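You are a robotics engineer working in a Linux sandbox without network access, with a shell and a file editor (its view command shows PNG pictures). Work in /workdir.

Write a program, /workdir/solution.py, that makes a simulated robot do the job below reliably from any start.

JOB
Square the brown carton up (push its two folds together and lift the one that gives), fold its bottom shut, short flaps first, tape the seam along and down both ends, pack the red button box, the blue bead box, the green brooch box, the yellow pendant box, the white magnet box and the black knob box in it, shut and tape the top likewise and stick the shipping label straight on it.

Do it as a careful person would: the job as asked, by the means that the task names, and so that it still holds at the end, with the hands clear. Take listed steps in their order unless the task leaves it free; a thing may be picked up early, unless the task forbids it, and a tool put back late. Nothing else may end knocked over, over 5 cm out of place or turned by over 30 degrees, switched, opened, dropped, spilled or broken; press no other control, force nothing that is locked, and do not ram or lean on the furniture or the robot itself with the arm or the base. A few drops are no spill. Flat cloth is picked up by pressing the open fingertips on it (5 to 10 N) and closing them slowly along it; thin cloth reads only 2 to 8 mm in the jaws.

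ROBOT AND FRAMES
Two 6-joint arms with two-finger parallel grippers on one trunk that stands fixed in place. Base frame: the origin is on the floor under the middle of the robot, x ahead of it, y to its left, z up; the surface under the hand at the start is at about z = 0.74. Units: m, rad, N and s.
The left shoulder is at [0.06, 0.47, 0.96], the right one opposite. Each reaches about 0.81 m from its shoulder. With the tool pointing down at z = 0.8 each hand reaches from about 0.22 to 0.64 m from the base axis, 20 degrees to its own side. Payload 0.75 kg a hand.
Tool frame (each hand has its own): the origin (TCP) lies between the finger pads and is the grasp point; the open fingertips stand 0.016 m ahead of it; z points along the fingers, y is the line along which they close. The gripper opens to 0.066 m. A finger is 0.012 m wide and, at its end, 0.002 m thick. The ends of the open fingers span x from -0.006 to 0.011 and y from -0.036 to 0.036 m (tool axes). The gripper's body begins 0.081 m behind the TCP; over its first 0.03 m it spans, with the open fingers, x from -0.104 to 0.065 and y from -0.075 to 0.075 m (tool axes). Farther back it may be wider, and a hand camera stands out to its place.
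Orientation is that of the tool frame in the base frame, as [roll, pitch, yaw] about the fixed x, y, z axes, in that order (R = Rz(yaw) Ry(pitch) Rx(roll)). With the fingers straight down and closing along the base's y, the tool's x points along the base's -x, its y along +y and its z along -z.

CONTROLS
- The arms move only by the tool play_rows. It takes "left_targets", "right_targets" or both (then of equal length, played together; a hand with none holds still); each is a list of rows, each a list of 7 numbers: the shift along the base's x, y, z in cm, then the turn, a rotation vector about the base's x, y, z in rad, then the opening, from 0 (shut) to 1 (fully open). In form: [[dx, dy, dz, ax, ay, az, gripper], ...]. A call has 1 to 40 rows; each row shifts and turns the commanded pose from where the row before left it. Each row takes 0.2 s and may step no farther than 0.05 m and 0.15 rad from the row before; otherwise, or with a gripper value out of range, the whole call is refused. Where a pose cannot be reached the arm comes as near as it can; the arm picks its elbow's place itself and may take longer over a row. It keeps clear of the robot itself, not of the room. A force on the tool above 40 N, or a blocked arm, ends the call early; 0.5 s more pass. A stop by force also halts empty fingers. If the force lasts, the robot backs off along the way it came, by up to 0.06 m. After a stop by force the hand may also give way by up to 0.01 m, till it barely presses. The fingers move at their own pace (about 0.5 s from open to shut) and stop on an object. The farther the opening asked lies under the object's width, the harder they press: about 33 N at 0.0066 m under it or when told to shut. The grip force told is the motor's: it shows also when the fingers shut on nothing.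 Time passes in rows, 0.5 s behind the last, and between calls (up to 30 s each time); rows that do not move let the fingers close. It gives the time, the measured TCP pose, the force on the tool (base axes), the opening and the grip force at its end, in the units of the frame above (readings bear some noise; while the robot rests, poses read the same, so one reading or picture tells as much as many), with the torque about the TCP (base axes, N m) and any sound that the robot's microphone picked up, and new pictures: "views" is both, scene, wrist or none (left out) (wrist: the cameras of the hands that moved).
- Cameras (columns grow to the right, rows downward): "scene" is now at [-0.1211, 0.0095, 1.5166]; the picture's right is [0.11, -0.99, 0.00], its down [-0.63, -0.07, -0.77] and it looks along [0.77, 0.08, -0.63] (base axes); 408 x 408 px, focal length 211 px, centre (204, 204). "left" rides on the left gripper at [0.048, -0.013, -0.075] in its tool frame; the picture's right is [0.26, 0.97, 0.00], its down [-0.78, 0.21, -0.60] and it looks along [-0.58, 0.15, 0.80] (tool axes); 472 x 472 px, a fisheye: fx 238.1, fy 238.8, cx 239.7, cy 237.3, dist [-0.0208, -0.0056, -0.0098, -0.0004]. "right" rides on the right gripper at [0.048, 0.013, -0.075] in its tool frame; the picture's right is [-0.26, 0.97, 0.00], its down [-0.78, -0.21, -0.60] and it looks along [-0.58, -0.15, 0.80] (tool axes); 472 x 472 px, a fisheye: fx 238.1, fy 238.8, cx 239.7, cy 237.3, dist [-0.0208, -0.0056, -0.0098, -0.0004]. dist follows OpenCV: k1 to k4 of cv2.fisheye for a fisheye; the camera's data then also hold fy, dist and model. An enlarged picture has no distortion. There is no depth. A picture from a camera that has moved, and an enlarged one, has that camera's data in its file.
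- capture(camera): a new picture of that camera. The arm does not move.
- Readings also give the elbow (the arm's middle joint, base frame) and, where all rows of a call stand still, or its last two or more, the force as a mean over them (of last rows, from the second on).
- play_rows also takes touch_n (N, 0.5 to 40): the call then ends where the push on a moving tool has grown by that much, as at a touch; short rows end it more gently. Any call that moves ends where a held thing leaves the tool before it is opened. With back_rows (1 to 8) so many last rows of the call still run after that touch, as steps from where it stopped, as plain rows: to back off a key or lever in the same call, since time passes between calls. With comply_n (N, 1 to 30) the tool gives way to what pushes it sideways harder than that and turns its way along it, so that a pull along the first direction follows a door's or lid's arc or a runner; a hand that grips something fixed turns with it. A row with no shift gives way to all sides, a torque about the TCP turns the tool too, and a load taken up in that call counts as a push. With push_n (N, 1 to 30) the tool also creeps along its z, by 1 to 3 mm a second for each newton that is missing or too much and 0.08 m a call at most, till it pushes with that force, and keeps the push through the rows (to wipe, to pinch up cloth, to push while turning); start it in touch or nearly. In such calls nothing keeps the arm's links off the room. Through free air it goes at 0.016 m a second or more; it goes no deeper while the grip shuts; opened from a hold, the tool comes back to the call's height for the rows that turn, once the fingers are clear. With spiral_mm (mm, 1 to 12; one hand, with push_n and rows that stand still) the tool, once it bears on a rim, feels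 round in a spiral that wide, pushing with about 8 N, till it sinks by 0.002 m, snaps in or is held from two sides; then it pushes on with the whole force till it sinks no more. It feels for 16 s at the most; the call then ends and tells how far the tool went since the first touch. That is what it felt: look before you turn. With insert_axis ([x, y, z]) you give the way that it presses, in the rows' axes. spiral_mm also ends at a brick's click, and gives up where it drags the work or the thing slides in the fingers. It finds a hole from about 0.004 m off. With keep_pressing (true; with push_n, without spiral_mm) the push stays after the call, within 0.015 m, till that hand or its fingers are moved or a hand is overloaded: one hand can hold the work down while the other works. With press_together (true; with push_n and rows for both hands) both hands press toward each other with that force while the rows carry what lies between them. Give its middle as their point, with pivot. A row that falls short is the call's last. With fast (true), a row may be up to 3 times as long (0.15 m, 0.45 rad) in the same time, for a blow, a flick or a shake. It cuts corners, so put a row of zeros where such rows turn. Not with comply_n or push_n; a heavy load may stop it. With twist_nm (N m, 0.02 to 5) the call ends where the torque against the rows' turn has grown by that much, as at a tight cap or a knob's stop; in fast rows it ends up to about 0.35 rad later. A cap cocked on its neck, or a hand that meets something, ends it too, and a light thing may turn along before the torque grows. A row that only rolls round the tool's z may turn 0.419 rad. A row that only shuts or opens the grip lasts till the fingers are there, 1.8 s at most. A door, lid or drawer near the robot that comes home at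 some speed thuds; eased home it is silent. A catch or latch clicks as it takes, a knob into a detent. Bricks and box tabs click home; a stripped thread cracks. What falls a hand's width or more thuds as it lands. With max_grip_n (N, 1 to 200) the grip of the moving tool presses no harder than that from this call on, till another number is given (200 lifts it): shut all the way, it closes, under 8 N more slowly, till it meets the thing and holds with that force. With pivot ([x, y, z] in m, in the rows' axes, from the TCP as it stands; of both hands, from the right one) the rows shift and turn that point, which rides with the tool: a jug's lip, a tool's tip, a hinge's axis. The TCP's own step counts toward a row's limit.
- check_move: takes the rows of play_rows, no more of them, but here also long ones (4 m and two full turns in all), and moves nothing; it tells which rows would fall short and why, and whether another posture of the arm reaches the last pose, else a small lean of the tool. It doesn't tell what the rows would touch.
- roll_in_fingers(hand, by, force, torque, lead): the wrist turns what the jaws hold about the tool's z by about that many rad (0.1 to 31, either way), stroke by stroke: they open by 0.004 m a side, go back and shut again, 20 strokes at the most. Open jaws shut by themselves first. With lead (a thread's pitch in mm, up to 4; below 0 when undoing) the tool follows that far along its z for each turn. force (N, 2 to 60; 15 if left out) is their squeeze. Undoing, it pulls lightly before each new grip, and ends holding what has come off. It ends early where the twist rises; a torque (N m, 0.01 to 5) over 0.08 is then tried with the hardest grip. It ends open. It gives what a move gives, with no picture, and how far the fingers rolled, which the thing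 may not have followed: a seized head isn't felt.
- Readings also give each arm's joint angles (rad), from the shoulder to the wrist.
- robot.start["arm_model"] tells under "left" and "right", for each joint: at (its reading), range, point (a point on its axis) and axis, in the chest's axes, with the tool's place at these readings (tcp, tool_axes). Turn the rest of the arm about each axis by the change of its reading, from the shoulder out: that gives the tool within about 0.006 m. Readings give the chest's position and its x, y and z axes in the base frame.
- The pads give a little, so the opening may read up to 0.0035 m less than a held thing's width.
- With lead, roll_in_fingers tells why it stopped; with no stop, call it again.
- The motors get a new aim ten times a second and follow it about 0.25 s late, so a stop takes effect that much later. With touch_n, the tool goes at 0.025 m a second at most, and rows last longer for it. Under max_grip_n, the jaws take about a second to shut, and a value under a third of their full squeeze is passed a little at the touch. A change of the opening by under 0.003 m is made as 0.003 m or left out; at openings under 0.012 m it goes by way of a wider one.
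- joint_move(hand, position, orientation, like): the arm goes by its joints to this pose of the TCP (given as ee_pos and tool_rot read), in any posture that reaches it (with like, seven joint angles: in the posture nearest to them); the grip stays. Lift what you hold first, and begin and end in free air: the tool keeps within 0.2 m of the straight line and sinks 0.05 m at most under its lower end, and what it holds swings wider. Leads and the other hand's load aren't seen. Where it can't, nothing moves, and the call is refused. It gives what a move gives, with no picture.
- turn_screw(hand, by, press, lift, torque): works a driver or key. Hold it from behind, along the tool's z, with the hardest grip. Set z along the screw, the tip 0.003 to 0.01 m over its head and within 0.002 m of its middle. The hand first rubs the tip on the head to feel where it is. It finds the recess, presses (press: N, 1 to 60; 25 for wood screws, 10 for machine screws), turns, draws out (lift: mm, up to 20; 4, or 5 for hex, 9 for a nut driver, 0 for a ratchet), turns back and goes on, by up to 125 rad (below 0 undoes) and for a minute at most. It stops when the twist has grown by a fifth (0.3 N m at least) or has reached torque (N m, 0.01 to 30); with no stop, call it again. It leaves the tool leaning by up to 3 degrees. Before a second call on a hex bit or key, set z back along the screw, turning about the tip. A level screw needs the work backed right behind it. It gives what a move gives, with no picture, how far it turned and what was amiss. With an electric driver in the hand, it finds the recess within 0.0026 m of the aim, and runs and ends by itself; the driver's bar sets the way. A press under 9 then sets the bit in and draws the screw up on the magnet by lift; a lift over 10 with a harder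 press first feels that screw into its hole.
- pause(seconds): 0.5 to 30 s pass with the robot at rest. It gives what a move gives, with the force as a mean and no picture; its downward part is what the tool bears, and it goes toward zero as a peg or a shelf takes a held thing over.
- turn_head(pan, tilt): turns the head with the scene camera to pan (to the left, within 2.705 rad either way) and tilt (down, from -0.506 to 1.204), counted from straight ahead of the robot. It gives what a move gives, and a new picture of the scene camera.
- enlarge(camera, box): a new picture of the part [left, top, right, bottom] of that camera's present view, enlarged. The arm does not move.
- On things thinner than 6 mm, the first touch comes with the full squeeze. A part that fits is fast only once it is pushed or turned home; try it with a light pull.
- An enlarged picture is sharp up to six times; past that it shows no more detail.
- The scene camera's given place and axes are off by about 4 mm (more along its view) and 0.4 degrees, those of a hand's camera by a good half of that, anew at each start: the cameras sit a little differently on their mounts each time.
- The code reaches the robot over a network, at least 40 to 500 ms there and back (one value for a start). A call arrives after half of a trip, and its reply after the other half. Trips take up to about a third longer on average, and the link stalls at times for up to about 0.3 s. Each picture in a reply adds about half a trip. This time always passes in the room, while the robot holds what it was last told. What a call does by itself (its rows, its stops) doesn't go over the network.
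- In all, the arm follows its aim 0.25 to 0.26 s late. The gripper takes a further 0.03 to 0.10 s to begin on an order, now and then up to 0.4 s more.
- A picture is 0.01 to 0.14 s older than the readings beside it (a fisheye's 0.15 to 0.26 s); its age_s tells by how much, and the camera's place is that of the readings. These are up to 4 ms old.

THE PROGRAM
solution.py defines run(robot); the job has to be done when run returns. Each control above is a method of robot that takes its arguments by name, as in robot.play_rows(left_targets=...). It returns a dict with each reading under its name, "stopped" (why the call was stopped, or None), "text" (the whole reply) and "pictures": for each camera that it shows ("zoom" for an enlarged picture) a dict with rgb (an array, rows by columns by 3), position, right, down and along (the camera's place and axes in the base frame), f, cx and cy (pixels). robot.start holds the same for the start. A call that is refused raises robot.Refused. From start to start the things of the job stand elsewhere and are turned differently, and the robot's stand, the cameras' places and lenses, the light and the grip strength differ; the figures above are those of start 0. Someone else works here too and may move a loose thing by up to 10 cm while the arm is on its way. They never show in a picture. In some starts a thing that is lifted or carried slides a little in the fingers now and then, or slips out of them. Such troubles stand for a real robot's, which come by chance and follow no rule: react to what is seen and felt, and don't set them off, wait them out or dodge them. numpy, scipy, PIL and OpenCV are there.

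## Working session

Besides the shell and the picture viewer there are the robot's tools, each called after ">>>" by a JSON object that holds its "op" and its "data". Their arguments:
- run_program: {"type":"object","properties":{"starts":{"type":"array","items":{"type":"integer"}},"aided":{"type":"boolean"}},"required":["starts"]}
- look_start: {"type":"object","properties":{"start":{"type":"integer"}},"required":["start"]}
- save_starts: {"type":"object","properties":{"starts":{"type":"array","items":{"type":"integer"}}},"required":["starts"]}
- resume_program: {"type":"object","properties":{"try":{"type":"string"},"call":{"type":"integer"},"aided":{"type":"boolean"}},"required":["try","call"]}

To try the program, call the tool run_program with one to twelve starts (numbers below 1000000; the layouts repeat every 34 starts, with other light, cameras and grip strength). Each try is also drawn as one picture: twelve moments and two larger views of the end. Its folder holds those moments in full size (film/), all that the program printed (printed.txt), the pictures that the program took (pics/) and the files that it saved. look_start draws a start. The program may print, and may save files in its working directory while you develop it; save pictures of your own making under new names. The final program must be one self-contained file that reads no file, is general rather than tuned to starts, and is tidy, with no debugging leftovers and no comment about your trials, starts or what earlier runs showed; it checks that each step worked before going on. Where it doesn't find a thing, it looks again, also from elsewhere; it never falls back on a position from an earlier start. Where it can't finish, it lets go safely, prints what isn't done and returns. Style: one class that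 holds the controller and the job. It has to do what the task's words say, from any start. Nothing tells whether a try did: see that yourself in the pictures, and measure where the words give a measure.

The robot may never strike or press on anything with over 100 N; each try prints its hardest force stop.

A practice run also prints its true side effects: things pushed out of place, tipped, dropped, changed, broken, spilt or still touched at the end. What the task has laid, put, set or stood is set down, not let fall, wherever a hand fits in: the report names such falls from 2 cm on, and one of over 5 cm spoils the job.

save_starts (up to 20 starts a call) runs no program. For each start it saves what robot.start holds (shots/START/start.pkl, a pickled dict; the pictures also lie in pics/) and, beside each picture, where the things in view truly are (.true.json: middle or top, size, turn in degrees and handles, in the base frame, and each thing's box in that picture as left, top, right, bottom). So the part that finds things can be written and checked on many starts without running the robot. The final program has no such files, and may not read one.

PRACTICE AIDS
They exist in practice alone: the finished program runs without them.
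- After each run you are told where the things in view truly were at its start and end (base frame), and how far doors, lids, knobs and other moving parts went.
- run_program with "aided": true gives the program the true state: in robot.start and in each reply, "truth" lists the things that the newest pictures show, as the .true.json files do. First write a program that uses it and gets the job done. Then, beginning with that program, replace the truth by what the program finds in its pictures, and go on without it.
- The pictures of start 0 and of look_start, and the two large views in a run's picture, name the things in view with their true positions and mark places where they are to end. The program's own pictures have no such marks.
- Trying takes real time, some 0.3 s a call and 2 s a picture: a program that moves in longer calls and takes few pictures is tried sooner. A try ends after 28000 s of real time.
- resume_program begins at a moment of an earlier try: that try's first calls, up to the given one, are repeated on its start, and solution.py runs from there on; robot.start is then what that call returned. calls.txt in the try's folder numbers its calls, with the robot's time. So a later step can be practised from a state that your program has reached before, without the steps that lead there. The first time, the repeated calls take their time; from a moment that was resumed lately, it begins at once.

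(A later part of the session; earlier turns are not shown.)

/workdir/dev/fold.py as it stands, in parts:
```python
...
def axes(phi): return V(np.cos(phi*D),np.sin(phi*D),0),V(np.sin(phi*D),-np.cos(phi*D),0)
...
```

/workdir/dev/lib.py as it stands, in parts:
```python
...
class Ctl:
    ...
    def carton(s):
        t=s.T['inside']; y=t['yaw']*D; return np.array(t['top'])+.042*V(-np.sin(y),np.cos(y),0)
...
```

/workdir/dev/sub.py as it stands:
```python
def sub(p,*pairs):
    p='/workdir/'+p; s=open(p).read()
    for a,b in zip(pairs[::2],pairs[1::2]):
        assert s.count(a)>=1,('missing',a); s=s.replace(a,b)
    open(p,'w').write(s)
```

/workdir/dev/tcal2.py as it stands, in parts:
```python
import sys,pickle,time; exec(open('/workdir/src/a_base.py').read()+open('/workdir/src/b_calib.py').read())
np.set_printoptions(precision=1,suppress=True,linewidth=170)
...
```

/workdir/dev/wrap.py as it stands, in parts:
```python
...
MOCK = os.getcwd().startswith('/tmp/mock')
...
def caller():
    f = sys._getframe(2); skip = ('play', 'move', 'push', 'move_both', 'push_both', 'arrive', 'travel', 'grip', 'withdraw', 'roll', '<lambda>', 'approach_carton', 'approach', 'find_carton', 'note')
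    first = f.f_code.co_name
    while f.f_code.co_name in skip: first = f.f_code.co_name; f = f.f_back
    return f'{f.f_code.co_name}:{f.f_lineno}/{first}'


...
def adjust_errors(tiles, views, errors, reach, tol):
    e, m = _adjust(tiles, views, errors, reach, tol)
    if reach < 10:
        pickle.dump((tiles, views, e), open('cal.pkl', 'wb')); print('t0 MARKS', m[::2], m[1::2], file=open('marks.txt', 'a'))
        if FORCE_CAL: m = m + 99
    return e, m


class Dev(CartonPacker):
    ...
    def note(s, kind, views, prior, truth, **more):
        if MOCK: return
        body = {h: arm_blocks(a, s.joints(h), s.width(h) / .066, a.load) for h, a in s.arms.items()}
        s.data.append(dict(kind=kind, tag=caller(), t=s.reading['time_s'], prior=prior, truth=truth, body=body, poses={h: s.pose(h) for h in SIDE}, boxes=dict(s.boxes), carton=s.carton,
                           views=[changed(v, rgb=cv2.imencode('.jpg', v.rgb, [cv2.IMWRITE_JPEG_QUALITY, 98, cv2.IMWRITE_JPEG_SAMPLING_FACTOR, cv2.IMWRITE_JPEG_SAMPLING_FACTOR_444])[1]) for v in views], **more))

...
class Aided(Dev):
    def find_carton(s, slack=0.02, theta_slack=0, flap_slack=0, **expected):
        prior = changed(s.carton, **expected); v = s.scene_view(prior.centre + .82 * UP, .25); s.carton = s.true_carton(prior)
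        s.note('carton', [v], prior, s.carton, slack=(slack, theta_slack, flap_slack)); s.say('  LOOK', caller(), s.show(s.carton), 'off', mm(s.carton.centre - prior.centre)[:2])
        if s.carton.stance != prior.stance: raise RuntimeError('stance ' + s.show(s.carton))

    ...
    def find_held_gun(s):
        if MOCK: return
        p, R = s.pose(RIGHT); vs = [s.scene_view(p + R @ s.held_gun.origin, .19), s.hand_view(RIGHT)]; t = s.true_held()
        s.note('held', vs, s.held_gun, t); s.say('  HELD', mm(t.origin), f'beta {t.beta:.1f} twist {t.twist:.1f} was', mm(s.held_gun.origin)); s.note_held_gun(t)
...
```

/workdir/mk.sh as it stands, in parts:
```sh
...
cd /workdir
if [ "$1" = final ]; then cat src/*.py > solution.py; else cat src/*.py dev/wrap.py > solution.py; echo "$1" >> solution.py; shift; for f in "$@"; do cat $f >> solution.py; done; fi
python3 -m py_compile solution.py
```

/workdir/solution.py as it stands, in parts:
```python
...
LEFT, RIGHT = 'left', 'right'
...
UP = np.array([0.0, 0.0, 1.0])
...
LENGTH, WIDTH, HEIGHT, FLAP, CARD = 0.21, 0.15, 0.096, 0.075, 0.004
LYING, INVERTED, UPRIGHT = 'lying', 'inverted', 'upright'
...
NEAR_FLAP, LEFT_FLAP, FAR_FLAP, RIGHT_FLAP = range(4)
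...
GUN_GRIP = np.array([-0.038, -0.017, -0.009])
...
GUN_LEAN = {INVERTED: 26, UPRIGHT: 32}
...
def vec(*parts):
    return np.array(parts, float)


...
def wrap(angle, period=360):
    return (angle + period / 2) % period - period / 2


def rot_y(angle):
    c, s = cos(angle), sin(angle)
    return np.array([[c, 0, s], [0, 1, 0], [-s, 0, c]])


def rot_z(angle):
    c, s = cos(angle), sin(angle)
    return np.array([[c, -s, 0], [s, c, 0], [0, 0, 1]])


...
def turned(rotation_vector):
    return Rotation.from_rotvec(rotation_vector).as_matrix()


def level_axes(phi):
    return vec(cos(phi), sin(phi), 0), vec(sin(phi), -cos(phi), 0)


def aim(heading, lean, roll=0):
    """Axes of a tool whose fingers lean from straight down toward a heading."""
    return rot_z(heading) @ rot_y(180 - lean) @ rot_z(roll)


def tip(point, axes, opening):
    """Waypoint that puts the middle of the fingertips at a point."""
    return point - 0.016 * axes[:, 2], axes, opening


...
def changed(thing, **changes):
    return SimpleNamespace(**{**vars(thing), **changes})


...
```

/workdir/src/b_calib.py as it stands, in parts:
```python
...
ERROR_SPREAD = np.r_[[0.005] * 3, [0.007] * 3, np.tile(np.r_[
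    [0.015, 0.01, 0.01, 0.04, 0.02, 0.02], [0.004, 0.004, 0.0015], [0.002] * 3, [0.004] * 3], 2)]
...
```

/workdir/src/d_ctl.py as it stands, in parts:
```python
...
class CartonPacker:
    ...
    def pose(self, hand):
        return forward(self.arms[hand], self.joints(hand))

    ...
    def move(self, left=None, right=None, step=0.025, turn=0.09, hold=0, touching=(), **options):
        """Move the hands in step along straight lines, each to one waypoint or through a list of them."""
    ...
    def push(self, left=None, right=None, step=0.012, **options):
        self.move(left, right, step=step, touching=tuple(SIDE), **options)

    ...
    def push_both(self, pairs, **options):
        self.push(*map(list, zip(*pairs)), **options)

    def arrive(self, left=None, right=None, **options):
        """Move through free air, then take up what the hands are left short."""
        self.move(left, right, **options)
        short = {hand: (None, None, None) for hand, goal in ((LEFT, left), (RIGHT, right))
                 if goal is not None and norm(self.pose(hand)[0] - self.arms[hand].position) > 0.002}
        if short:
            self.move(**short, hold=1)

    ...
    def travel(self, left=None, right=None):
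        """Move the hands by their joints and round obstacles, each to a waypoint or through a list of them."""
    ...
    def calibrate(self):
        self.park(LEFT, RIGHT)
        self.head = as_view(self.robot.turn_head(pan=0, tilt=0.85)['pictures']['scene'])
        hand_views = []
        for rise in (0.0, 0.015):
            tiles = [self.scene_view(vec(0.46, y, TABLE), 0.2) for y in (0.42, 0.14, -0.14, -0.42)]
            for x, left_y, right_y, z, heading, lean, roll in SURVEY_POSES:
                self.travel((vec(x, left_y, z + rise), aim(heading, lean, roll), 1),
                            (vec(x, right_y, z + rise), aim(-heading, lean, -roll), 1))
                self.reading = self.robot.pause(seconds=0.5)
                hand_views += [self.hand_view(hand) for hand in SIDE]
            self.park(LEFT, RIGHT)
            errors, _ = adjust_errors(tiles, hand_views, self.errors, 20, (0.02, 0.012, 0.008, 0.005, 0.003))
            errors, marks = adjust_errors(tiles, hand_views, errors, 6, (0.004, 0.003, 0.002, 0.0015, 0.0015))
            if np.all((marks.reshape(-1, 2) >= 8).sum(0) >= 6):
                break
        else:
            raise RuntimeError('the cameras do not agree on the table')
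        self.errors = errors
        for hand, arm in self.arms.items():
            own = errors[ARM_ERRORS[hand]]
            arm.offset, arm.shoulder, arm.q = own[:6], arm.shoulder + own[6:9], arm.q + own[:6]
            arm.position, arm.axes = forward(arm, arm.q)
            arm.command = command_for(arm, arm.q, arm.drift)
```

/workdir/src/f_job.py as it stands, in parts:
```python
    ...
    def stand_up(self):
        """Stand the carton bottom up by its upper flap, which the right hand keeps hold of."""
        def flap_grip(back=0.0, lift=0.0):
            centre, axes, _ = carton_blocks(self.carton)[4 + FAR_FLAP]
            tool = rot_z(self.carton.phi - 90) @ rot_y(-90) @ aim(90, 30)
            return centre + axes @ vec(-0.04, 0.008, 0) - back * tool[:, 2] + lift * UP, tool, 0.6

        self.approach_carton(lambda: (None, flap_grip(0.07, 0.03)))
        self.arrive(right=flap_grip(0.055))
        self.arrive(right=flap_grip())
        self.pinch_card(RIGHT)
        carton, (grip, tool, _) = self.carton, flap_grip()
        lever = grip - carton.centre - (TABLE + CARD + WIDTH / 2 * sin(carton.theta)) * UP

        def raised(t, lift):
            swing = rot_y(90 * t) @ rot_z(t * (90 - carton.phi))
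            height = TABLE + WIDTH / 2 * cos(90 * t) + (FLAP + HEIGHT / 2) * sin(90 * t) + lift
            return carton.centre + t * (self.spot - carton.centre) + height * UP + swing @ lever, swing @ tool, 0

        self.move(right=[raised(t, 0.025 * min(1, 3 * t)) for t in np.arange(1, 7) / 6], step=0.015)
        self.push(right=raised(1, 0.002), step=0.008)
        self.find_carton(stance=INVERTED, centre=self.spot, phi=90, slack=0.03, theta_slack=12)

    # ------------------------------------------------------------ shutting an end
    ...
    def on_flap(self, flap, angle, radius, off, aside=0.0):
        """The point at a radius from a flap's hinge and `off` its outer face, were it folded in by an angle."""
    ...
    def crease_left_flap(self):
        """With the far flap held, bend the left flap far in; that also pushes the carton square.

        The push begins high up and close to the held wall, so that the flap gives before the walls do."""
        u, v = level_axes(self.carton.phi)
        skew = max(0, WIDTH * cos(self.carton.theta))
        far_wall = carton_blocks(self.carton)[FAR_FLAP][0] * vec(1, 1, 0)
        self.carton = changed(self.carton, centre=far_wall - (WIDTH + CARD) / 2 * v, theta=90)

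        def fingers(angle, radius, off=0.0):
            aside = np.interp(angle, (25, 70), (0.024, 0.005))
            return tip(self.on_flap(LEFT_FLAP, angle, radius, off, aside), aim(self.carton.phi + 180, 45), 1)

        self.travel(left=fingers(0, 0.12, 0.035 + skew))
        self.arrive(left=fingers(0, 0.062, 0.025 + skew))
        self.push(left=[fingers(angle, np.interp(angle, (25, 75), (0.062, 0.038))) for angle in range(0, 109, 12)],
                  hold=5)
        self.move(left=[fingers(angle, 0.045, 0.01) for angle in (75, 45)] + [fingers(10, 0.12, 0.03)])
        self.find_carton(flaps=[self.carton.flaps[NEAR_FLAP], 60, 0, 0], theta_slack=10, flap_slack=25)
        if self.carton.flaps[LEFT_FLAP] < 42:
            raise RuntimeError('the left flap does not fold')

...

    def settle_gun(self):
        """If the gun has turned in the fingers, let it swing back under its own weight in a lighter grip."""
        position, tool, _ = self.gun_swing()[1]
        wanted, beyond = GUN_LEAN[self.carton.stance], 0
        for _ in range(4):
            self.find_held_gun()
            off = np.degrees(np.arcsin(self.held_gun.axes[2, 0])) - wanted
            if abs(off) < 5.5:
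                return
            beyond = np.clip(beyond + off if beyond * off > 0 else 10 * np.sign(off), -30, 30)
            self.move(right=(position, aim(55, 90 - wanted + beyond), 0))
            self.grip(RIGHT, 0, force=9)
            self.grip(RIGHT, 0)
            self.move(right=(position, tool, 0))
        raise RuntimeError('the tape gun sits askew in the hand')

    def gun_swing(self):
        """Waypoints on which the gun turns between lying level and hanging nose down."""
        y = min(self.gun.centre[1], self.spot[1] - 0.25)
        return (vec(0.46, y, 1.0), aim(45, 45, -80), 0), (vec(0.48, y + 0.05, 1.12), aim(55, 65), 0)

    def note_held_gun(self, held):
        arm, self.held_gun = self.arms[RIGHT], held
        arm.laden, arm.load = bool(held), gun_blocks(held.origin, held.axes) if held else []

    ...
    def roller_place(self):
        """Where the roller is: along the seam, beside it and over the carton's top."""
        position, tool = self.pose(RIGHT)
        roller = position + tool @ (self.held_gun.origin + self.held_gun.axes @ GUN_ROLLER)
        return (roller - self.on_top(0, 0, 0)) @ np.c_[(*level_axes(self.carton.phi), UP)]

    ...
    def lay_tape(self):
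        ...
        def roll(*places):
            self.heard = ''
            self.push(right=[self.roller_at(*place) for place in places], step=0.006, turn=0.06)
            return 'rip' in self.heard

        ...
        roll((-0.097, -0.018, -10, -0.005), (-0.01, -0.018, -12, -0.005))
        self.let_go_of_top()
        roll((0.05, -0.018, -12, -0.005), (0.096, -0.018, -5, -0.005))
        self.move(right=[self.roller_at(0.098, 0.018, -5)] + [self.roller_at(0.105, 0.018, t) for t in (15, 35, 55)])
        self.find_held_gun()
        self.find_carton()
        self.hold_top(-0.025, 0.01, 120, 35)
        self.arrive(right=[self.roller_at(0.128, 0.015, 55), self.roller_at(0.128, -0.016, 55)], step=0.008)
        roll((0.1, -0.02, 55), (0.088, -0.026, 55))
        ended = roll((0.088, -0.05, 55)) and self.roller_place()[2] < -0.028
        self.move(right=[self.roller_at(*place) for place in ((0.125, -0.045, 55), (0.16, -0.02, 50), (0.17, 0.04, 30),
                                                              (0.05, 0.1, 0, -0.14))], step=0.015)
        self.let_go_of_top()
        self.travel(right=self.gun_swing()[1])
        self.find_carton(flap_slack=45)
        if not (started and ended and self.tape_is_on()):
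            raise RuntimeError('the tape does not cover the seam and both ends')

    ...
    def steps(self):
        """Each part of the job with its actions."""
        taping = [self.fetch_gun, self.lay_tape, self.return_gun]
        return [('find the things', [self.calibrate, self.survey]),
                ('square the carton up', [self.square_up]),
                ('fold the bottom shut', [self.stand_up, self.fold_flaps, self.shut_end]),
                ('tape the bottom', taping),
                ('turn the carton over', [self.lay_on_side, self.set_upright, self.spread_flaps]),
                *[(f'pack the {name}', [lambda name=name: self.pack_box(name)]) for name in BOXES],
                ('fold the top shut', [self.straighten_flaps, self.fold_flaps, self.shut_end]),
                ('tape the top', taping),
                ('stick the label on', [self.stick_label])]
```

```bash
cd /workdir && python3 - <<'E'
import sys; sys.path.insert(0,'dev')
from sub import sub
s=open('src/f_job.py').read()
a=s.index('    def settle_gun'); b=s.index('    def gun_swing')
s=s[:a]+'''    def settle_gun(self):
        """If the gun has sagged in the fingers, push it back with the left hand while it hangs nose down."""
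        wanted = GUN_LEAN[self.carton.stance]
        grip, out = vec(0.4, -0.03, 1.19), level_axes(55)[0]

        def finger(off):
            return tip(grip + rot_z(55) @ vec(0.02 + off, 0.025, -0.108), aim(-100, 60), 0)

        for further in (0.0, 0.006, 0.012, None):
            self.find_held_gun()
            if np.degrees(np.arcsin(self.held_gun.axes[2, 0])) < wanted + 6:
                return
            if further is not None:
                self.travel(right=(grip, aim(55, 90 - wanted), 0))
                self.travel(left=finger(0.08))
                self.push(left=finger(-further), step=0.008, hold=1)
                self.move(left=finger(0.08))
                self.travel(right=self.gun_swing()[1])
        raise RuntimeError('the tape gun sits askew in the hand')

'''+s[b:]
open('src/f_job.py','w').write(s)
sub('src/f_job.py', """        self.find_carton(stance=INVERTED, centre=self.spot, phi=90, slack=0.03, theta_slack=12)
""", '''        self.push(right=(self.pose(RIGHT)[0] - 0.002 * UP, None, None))
        self.find_carton(stance=INVERTED, centre=self.spot, phi=90, slack=0.03, theta_slack=12)

    def splay_flaps(self):
        """With the far flap held, bend both long flaps a little outward, or their ends catch the short flaps."""
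        arm, hinge = self.arms[RIGHT], self.on_flap(FAR_FLAP, 0, 0, 0)
        grip, tool = arm.position, arm.axes

        def hands(angle, radius, off=0.0):
            swing = turned(np.radians(angle) * level_axes(self.carton.phi)[0])
            return (tip(self.on_flap(NEAR_FLAP, -angle, radius, -CARD - off), aim(self.carton.phi + 180, 30), 0),
                    (hinge + swing @ (grip - hinge), swing @ tool, 0))

        self.travel(left=hands(0, 0.12, 0.02)[0])
        self.arrive(left=hands(0, 0.058, 0.02)[0])
        self.push(left=hands(0, 0.058, 0.004)[0])
        self.push_both([hands(12, 0.058), hands(24, 0.058), hands(8, 0.058, 0.006)], step=0.008)
        self.move(left=[hands(0, 0.06, 0.01)[0], hands(0, 0.12, 0.01)[0]])
        self.find_carton(flaps=[-9, 0, -8, 0], theta_slack=10, flap_slack=12)
''', "[self.stand_up, self.fold_flaps, self.shut_end]", "[self.stand_up, self.splay_flaps, self.fold_flaps, self.shut_end]",
"""        roll((0.1, -0.02, 55), (0.088, -0.026, 55))
        ended = roll((0.088, -0.05, 55)) and self.roller_place()[2] < -0.028""", """        roll((0.1, -0.02, 55), (0.088, -0.026, 55))
        roll((0.088, -0.05, 55))
        ended = self.roller_place()[2] < -0.028""",
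"flaps=[self.carton.flaps[NEAR_FLAP], 60, 0, 0]", "flaps=[self.carton.flaps[NEAR_FLAP], 55, self.carton.flaps[FAR_FLAP], 0]")
sub('src/d_ctl.py', """            errors, _ = adjust_errors(tiles, hand_views, self.errors, 20, (0.02, 0.012, 0.008, 0.005, 0.003))
            errors, marks = adjust_errors(tiles, hand_views, errors, 6, (0.004, 0.003, 0.002, 0.0015, 0.0015))
            if np.all((marks.reshape(-1, 2) >= 8).sum(0) >= 6):""", """            errors, marks = find_errors(tiles, hand_views)
            if np.all((marks.reshape(-1, 2) >= 15).sum(0) >= 6):""")
s=open('src/b_calib.py').read().rstrip()+'''


def find_errors(tiles, hand_views):
    """Match far and wide till the errors settle, then closely."""
    errors = np.zeros(len(ERROR_SPREAD))
    for _ in range(6):
        before = errors
        errors, marks = adjust_errors(tiles, hand_views, errors, 20, (0.02, 0.012, 0.008, 0.005, 0.003))
        if np.abs(errors - before).max() < 0.012 and np.median(marks.reshape(-1, 2), 0).min() > 20:
            break
    return adjust_errors(tiles, hand_views, errors, 6, (0.004, 0.003, 0.002, 0.0015, 0.0015))


'''
open('src/b_calib.py','w').write(s)
sub('dev/wrap.py', "        if MOCK: return\n        p, R = s.pose(RIGHT); vs", "        if MOCK:\n            s.sagged = not getattr(s, 'sagged', 0) and 'settle' in caller(); s.note_held_gun(changed(s.held_gun, axes=rot_y(-47 if s.sagged else -GUN_LEAN[s.carton.stance]) @ np.diag([1., -1, -1]))); return\n        p, R = s.pose(RIGHT); vs")
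E
./mk.sh "" && timeout 500 python3 dev/mock2.py 19 0 18 | grep  " s \|settle\|splay\|FAIL"; python3 - <<'E'
import sys; sys.path.insert(0,'/workdir')
from solution import *
R=aim(55,64)@rot_y(-26)@np.diag([1.,-1,-1]); print(rot_z(55).T@R@(vec(.07,.0075,-.029)-GUN_GRIP))
E
```

```text
19 95 s 79 calls 32 pics; 0 94 s 79 calls 32 pics; 18 93 s 80 calls 33 pics; 
[ 0.02  -0.024 -0.108]FAILED 4 RuntimeError('the right hand cannot reach [ 0.48 -0.03  0.95]') ['splay_flaps:803', 'push_both:535', 'push:529', 'move:523']
FAILED 4 RuntimeError('the right hand cannot reach [ 0.49 -0.02  0.95]') ['splay_flaps:803', 'push_both:535', 'push:529', 'move:523']
FAILED 4 RuntimeError('the right hand cannot reach [ 0.48 -0.04  0.95]') ['splay_flaps:803', 'push_both:535', 'push:529', 'move:523']
```

```bash
cd /workdir && ls && wc -l src/*.py dev/*.py && cat mk.sh
```

```text
__pycache__
dev
lv.sh
mk.sh
pics
runs
shots
solution.py
src
start0
stats0.py
v.png
   272 src/a_base.py
   155 src/b_calib.py
   240 src/d_ctl.py
   574 src/f_job.py
     0 src/z_tail.py
    30 dev/body.py
    17 dev/cal.py
    75 dev/calib.py
     8 dev/dv.py
    19 dev/e1.py
    19 dev/e10.py
     4 dev/e11.py
    29 dev/e12.py
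    16 dev/e13.py
     7 dev/e14.py
    17 dev/e15.py
    29 dev/e16.py
     8 dev/e17.py
    18 dev/e18.py
    13 dev/e19.py
    19 dev/e2.py
    15 dev/e20.py
    27 dev/e21.py
    24 dev/e22.py
    10 dev/e23.py
    29 dev/e24.py
    14 dev/e25.py
    12 dev/e26.py
     6 dev/e27.py
    13 dev/e28.py
     2 dev/e29.py
    27 dev/e3.py
     7 dev/e30.py
    18 dev/e31.py
    17 dev/e32.py
    10 dev/e33.py
     8 dev/e34.py
    21 dev/e35.py
    15 dev/e4.py
    18 dev/e5.py
    34 dev/e6.py
    31 dev/e7.py
     8 dev/e8.py
    19 dev/e9.py
    30 dev/fitcal.py
   191 dev/fold.py
    14 dev/fr.py
    25 dev/fr2.py
    13 dev/gv.py
    28 dev/k2.py
    17 dev/k3.py
    18 dev/k4.py
    14 dev/k5.py
    14 dev/kin.py
    10 dev/lg.py
   189 dev/lib.py
    16 dev/mkposes.py
    39 dev/mock.py
    58 dev/mock2.py
     1 dev/poses.py
    16 dev/rect.py
    39 dev/selposes.py
    67 dev/sq.py
     5 dev/sub.py
    15 dev/tcal.py
     7 dev/tcal2.py
   154 dev/wrap.py
     9 dev/x1.py
  2943 total
#!/bin/bash
# ./mk.sh "LAST=3; RESUME='066_start4'; FIRST=2"   -> dev build ; ./mk.sh final -> real program
cd /workdir
if [ "$1" = final ]; then cat src/*.py > solution.py; else cat src/*.py dev/wrap.py > solution.py; echo "$1" >> solution.py; shift; for f in "$@"; do cat $f >> solution.py; done; fi
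python3 -m py_compile solution.py
```

```bash
cd /workdir && cat src/a_base.py
```

```text
"""Squares up a flat carton, tapes its bottom, packs six boxes, tapes its top and labels it.

Lengths are in metres, joint angles in radians and all other angles in degrees.
A waypoint is (position, axes, opening), where None keeps what the hand has.
A block is (centre, axes, half sizes); things and arms are modelled as lists of blocks.
The carton's length lies along u, at the heading phi; v is level and points to the right of u.
"""
from contextlib import suppress
from itertools import product
from types import SimpleNamespace

import cv2
import numpy as np
from scipy.spatial.transform import Rotation

LEFT, RIGHT = 'left', 'right'
SIDE = {LEFT: 1, RIGHT: -1}
UP = np.array([0.0, 0.0, 1.0])

TABLE, BOARD, FEEDER = 0.74, 0.752, 0.827
LENGTH, WIDTH, HEIGHT, FLAP, CARD = 0.21, 0.15, 0.096, 0.075, 0.004
LYING, INVERTED, UPRIGHT = 'lying', 'inverted', 'upright'
RIM = {INVERTED: 0.912, UPRIGHT: 0.839}
TAPING_HEADING = 150
NEAR_FLAP, LEFT_FLAP, FAR_FLAP, RIGHT_FLAP = range(4)
BOXES = ('red button box', 'blue bead box', 'green brooch box',
         'yellow pendant box', 'white magnet box', 'black knob box')
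BOX_HALF = np.array([0.026, 0.026, 0.017])
LABEL_HALF = np.array([0.057, 0.038, 0.0003])
# Places on the tape gun: x runs toward its nose and z up, as it lies on its board.
GUN_GRIP = np.array([-0.038, -0.017, -0.009])
GUN_ROLL = np.array([0.035, 0.0075, 0.0])
GUN_ROLLER = np.array([0.141, -0.051, 0.0])
GUN_HALF_HEIGHT = 0.029
# How far the fingers lean toward the gun's nose, for the arm to reach all of the seam.
GUN_LEAN = {INVERTED: 26, UPRIGHT: 32}


# ---------------------------------------------------------------- geometry

def vec(*parts):
    return np.array(parts, float)


def norm(a):
    return np.linalg.norm(a, axis=-1)


def unit(a):
    return a / (norm(a)[..., None] + 1e-12)


def sin(angle):
    return np.sin(np.radians(angle))


def cos(angle):
    return np.cos(np.radians(angle))


def wrap(angle, period=360):
    return (angle + period / 2) % period - period / 2


def rot_y(angle):
    c, s = cos(angle), sin(angle)
    return np.array([[c, 0, s], [0, 1, 0], [-s, 0, c]])


def rot_z(angle):
    c, s = cos(angle), sin(angle)
    return np.array([[c, -s, 0], [s, c, 0], [0, 0, 1]])


def turn_of(matrix):
    return Rotation.from_matrix(matrix).as_rotvec()


def turned(rotation_vector):
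    return Rotation.from_rotvec(rotation_vector).as_matrix()


def level_axes(phi):
    return vec(cos(phi), sin(phi), 0), vec(sin(phi), -cos(phi), 0)


def aim(heading, lean, roll=0):
    """Axes of a tool whose fingers lean from straight down toward a heading."""
    return rot_z(heading) @ rot_y(180 - lean) @ rot_z(roll)


def tip(point, axes, opening):
    """Waypoint that puts the middle of the fingertips at a point."""
    return point - 0.016 * axes[:, 2], axes, opening


def tip_corner(point, axes):
    """Waypoint that puts the leading corners of the open fingertips at a point."""
    return point - axes @ vec(-0.006, 0, 0.016), axes, 0.8


def listed(left, right):
    """The hands that have a waypoint or a list of them, each with a list."""
    return {hand: route if isinstance(route, list) else [route]
            for hand, route in ((LEFT, left), (RIGHT, right)) if route is not None}


def block(low, high):
    low, high = vec(*low), vec(*high)
    return (low + high) / 2, np.eye(3), np.abs(high - low) / 2


def placed(blocks, origin, axes):
    return [(origin + axes @ centre, axes @ own, half) for centre, own, half in blocks]


def stacked(blocks):
    return [np.array(part) for part in zip(*blocks)]


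def skin(blocks, spacing=0.025):
    """Points spread over blocks."""
    points = []
    for centre, axes, half in blocks:
        steps = [np.linspace(-h, h, int(2 * h / spacing) + 2) for h in half]
        points.append(centre + np.stack(np.meshgrid(*steps), -1).reshape(-1, 3) @ axes.T)
    return np.vstack(points)


def clearance(points, blocks):
    centres, axes, halves = stacked(blocks)
    local = (points[None] - centres[:, None]) @ axes
    return norm(np.maximum(np.abs(local) - halves[:, None], 0)).min()


# ---------------------------------------------------------------- the things

ROOM = [block((0.25, -0.9, 0.6), (1.0, 0.9, TABLE)),
        block((-0.2, -0.7, 0.6), (0.18, 0.7, 0.83)),
        block((0.68, -0.3, TABLE), (0.8, 0.35, 1.0))]


def changed(thing, **changes):
    return SimpleNamespace(**{**vars(thing), **changes})


def carton_blocks(carton):
    """The four walls, the four flaps of the end that is worked on, and those of the other end."""
    u, v = level_axes(carton.phi)
    if carton.stance == LYING:
        across, end, height = UP, -v, TABLE + CARD + WIDTH / 2 * sin(carton.theta)
    else:
        across, end, height = v, UP, RIM[carton.stance] - HEIGHT / 2
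    middle = carton.centre + height * UP
    slant = sin(carton.theta) * across - cos(carton.theta) * u
    facing = cos(carton.theta) * across + sin(carton.theta) * u
    sides = [(-WIDTH / 2 * slant, u, -across), (LENGTH / 2 * u, slant, facing),
             (WIDTH / 2 * slant, u, across), (-LENGTH / 2 * u, slant, -facing)]
    blocks = [(middle + place + CARD / 2 * out, np.c_[along, end, out],
               vec(WIDTH if i % 2 else LENGTH, HEIGHT, CARD) / 2)
              for i, (place, along, out) in enumerate(sides)]
    for way, angles in ((end, carton.flaps), (-end, [90 * (carton.stance == UPRIGHT)] * 4)):
        for i, ((place, along, out), angle) in enumerate(zip(sides, angles)):
            hinge = middle + place + CARD / 2 * out + (HEIGHT / 2 - i % 2 * CARD) * way
            reach, face = cos(angle) * way - sin(angle) * out, cos(angle) * out + sin(angle) * way
            blocks.append((hinge + FLAP / 2 * reach, np.c_[along, reach, face],
                           vec(WIDTH - 0.01 if i % 2 else LENGTH, FLAP, CARD) / 2))
    return blocks


def box_blocks(box):
    return [(box.centre, rot_z(box.phi), BOX_HALF)]


def label_blocks(label):
    return [(label.centre, rot_z(label.phi), LABEL_HALF)]


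def feeder_blocks(label):
    body = block((-0.033, -0.06, BOARD - FEEDER), (0.087, 0.06, -0.001))
    return placed([body], label.centre, rot_z(label.phi))


def gun_blocks(origin, axes):
    """The handle, the roll and the nose."""
    return placed([block((-0.1535, -0.028, -0.016), (-0.024, -0.006, 0.016)),
                   *[(GUN_ROLL, rot_z(a), vec(0.051, 0.021, GUN_HALF_HEIGHT)) for a in (0, 45, 90, 135)],
                   block((0.09, -0.063, -0.029), (0.153, -0.02, 0.029))], origin, axes)


# ---------------------------------------------------------------- the arms

JOINT_LOW = vec(-3.054, -1.815, 0.035, -3.054, -1.8326, -3.054)
JOINT_HIGH = vec(3.054, 1.2217, 3.1067, 3.054, 2.199, 3.054)
UPPER_ARM, FOREARM, HAND = vec(0.0596, 0, 0.3), 0.3, 0.2
HAND_BLOCKS = [block((-0.028, -0.078, -0.1), (0.028, 0.078, -0.075)),
               block((0.028, -0.025, -0.095), (0.065, 0.025, -0.07)),
               block((-0.118, -0.026, -0.14), (-0.065, 0.026, -0.093)),
               block((-0.065, -0.015, -0.14), (0, 0.015, -0.11)),
               block((-0.03, -0.03, -0.2), (0.03, 0.03, -0.1))]


def linkage(arm, q):
    """The tool's position and axes, the elbow, the wrist and the forearm's axes."""
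    a = np.degrees(q) * vec(-arm.side, 1, 1, -arm.side, 1, -arm.side)
    upper = rot_z(a[0]) @ rot_y(a[1])
    elbow = arm.shoulder + upper @ UPPER_ARM
    fore = upper @ rot_y(a[2]) @ rot_z(a[3])
    wrist = elbow + FOREARM * fore[:, 2]
    tool = fore @ rot_y(a[4]) @ rot_z(a[5])
    return wrist + HAND * tool[:, 2], tool, elbow, wrist, fore


def forward(arm, q):
    return linkage(arm, q)[:2]


def inverse(arm, position, axes, near=None):
    """Joint angles of a pose, those closest to `near` if it is given; None if out of reach."""
    wrist = position - HAND * axes[:, 2] - arm.shoulder
    upper, crook = norm(UPPER_ARM), np.arctan2(UPPER_ARM[0], UPPER_ARM[2])
    stretch = (wrist @ wrist - upper ** 2 - FOREARM ** 2) / (2 * upper * FOREARM)
    if abs(stretch) > 1:
        return None
    bend, pan = np.arccos(stretch), np.arctan2(wrist[1], wrist[0])
    pitch = np.arctan2(norm(wrist[:2]), wrist[2]) - np.arctan2(FOREARM * np.sin(bend), upper + FOREARM * stretch)
    m = (rot_z(np.degrees(pan)) @ rot_y(np.degrees(pitch + bend))).T @ axes
    q = vec(-arm.side * pan, pitch - crook, bend + crook, -arm.side * np.arctan2(m[1, 2], m[0, 2]),
            np.arccos(np.clip(m[2, 2], -1, 1)), -arm.side * np.arctan2(m[2, 1], -m[2, 0]))
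    if near is not None:
        twins = [near + wrap(t - near, 2 * np.pi) for t in (q, q * vec(1, 1, 1, 1, -1, 1) + np.pi * vec(0, 0, 0, 1, 0, 1))]
        q = min(twins, key=lambda t: np.abs(t - near).sum())
    return q


def in_range(q):
    return q is not None and bool(np.all(q > JOINT_LOW) and np.all(q < JOINT_HIGH))


def command_for(arm, q, drift):
    """The pose to order so that the soft joints, last moved the way of `drift`, come to rest at q."""
    _, tool, elbow, wrist, fore = linkage(arm, q)
    level = rot_z(np.degrees(-arm.side * q[0]))[:, 1]
    axles = np.array([0 * UP, level, level, -arm.side * fore[:, 2], fore[:, 1], -arm.side * tool[:, 2]])

    def moment(lever):
        return axles @ vec(-lever[1], lever[0], 0)

    upper = moment(elbow - arm.shoulder) * vec(0, 1, 0, 0, 0, 0)
    lower = moment(wrist - elbow) * vec(0, 1, 1, 0, 0, 0)
    own = 25.4 * upper + 17.8 * lower + moment(tool @ vec(-0.15, 0, 1.1))
    gun = arm.laden * (upper + lower + moment(tool @ vec(0.04, -0.018, 0.235)))
    friction = vec(3.7, 8.4, 6.2, 2.7, 4.6, 4.2) + vec(0, 1.3, 0.6, 2.7, 0.5, 0) * np.abs(own + 4 * gun)
    sag = vec(0, 2.4, 1.1, 6.6, 2.5, 68) * own + vec(0, 17.3, 8.7, 110, 38, 540) * gun
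    return forward(arm, q + (drift * friction - sag) / 1000 - arm.offset)


def hand_blocks(opening):
    """The gripper in its own frame; each finger is three blocks that taper toward the tip."""
    fingers = [block((-wide, s * 0.033 * opening, back), (wide, s * (0.033 * opening + thick), front))
               for s in (1, -1)
               for wide, thick, back, front in ((0.008, 0.006, -0.006, 0.016), (0.017, 0.014, -0.03, -0.006),
                                                (0.027, 0.024, -0.075, -0.03))]
    return HAND_BLOCKS + fingers


def arm_blocks(arm, q, opening, load=()):
    position, tool, elbow, wrist, fore = linkage(arm, q)
    forearm = ((elbow + wrist) / 2, fore, vec(0.025, 0.04, FOREARM / 2 + 0.025))
    return placed(hand_blocks(opening) + list(load), position, tool) + [forearm]
```

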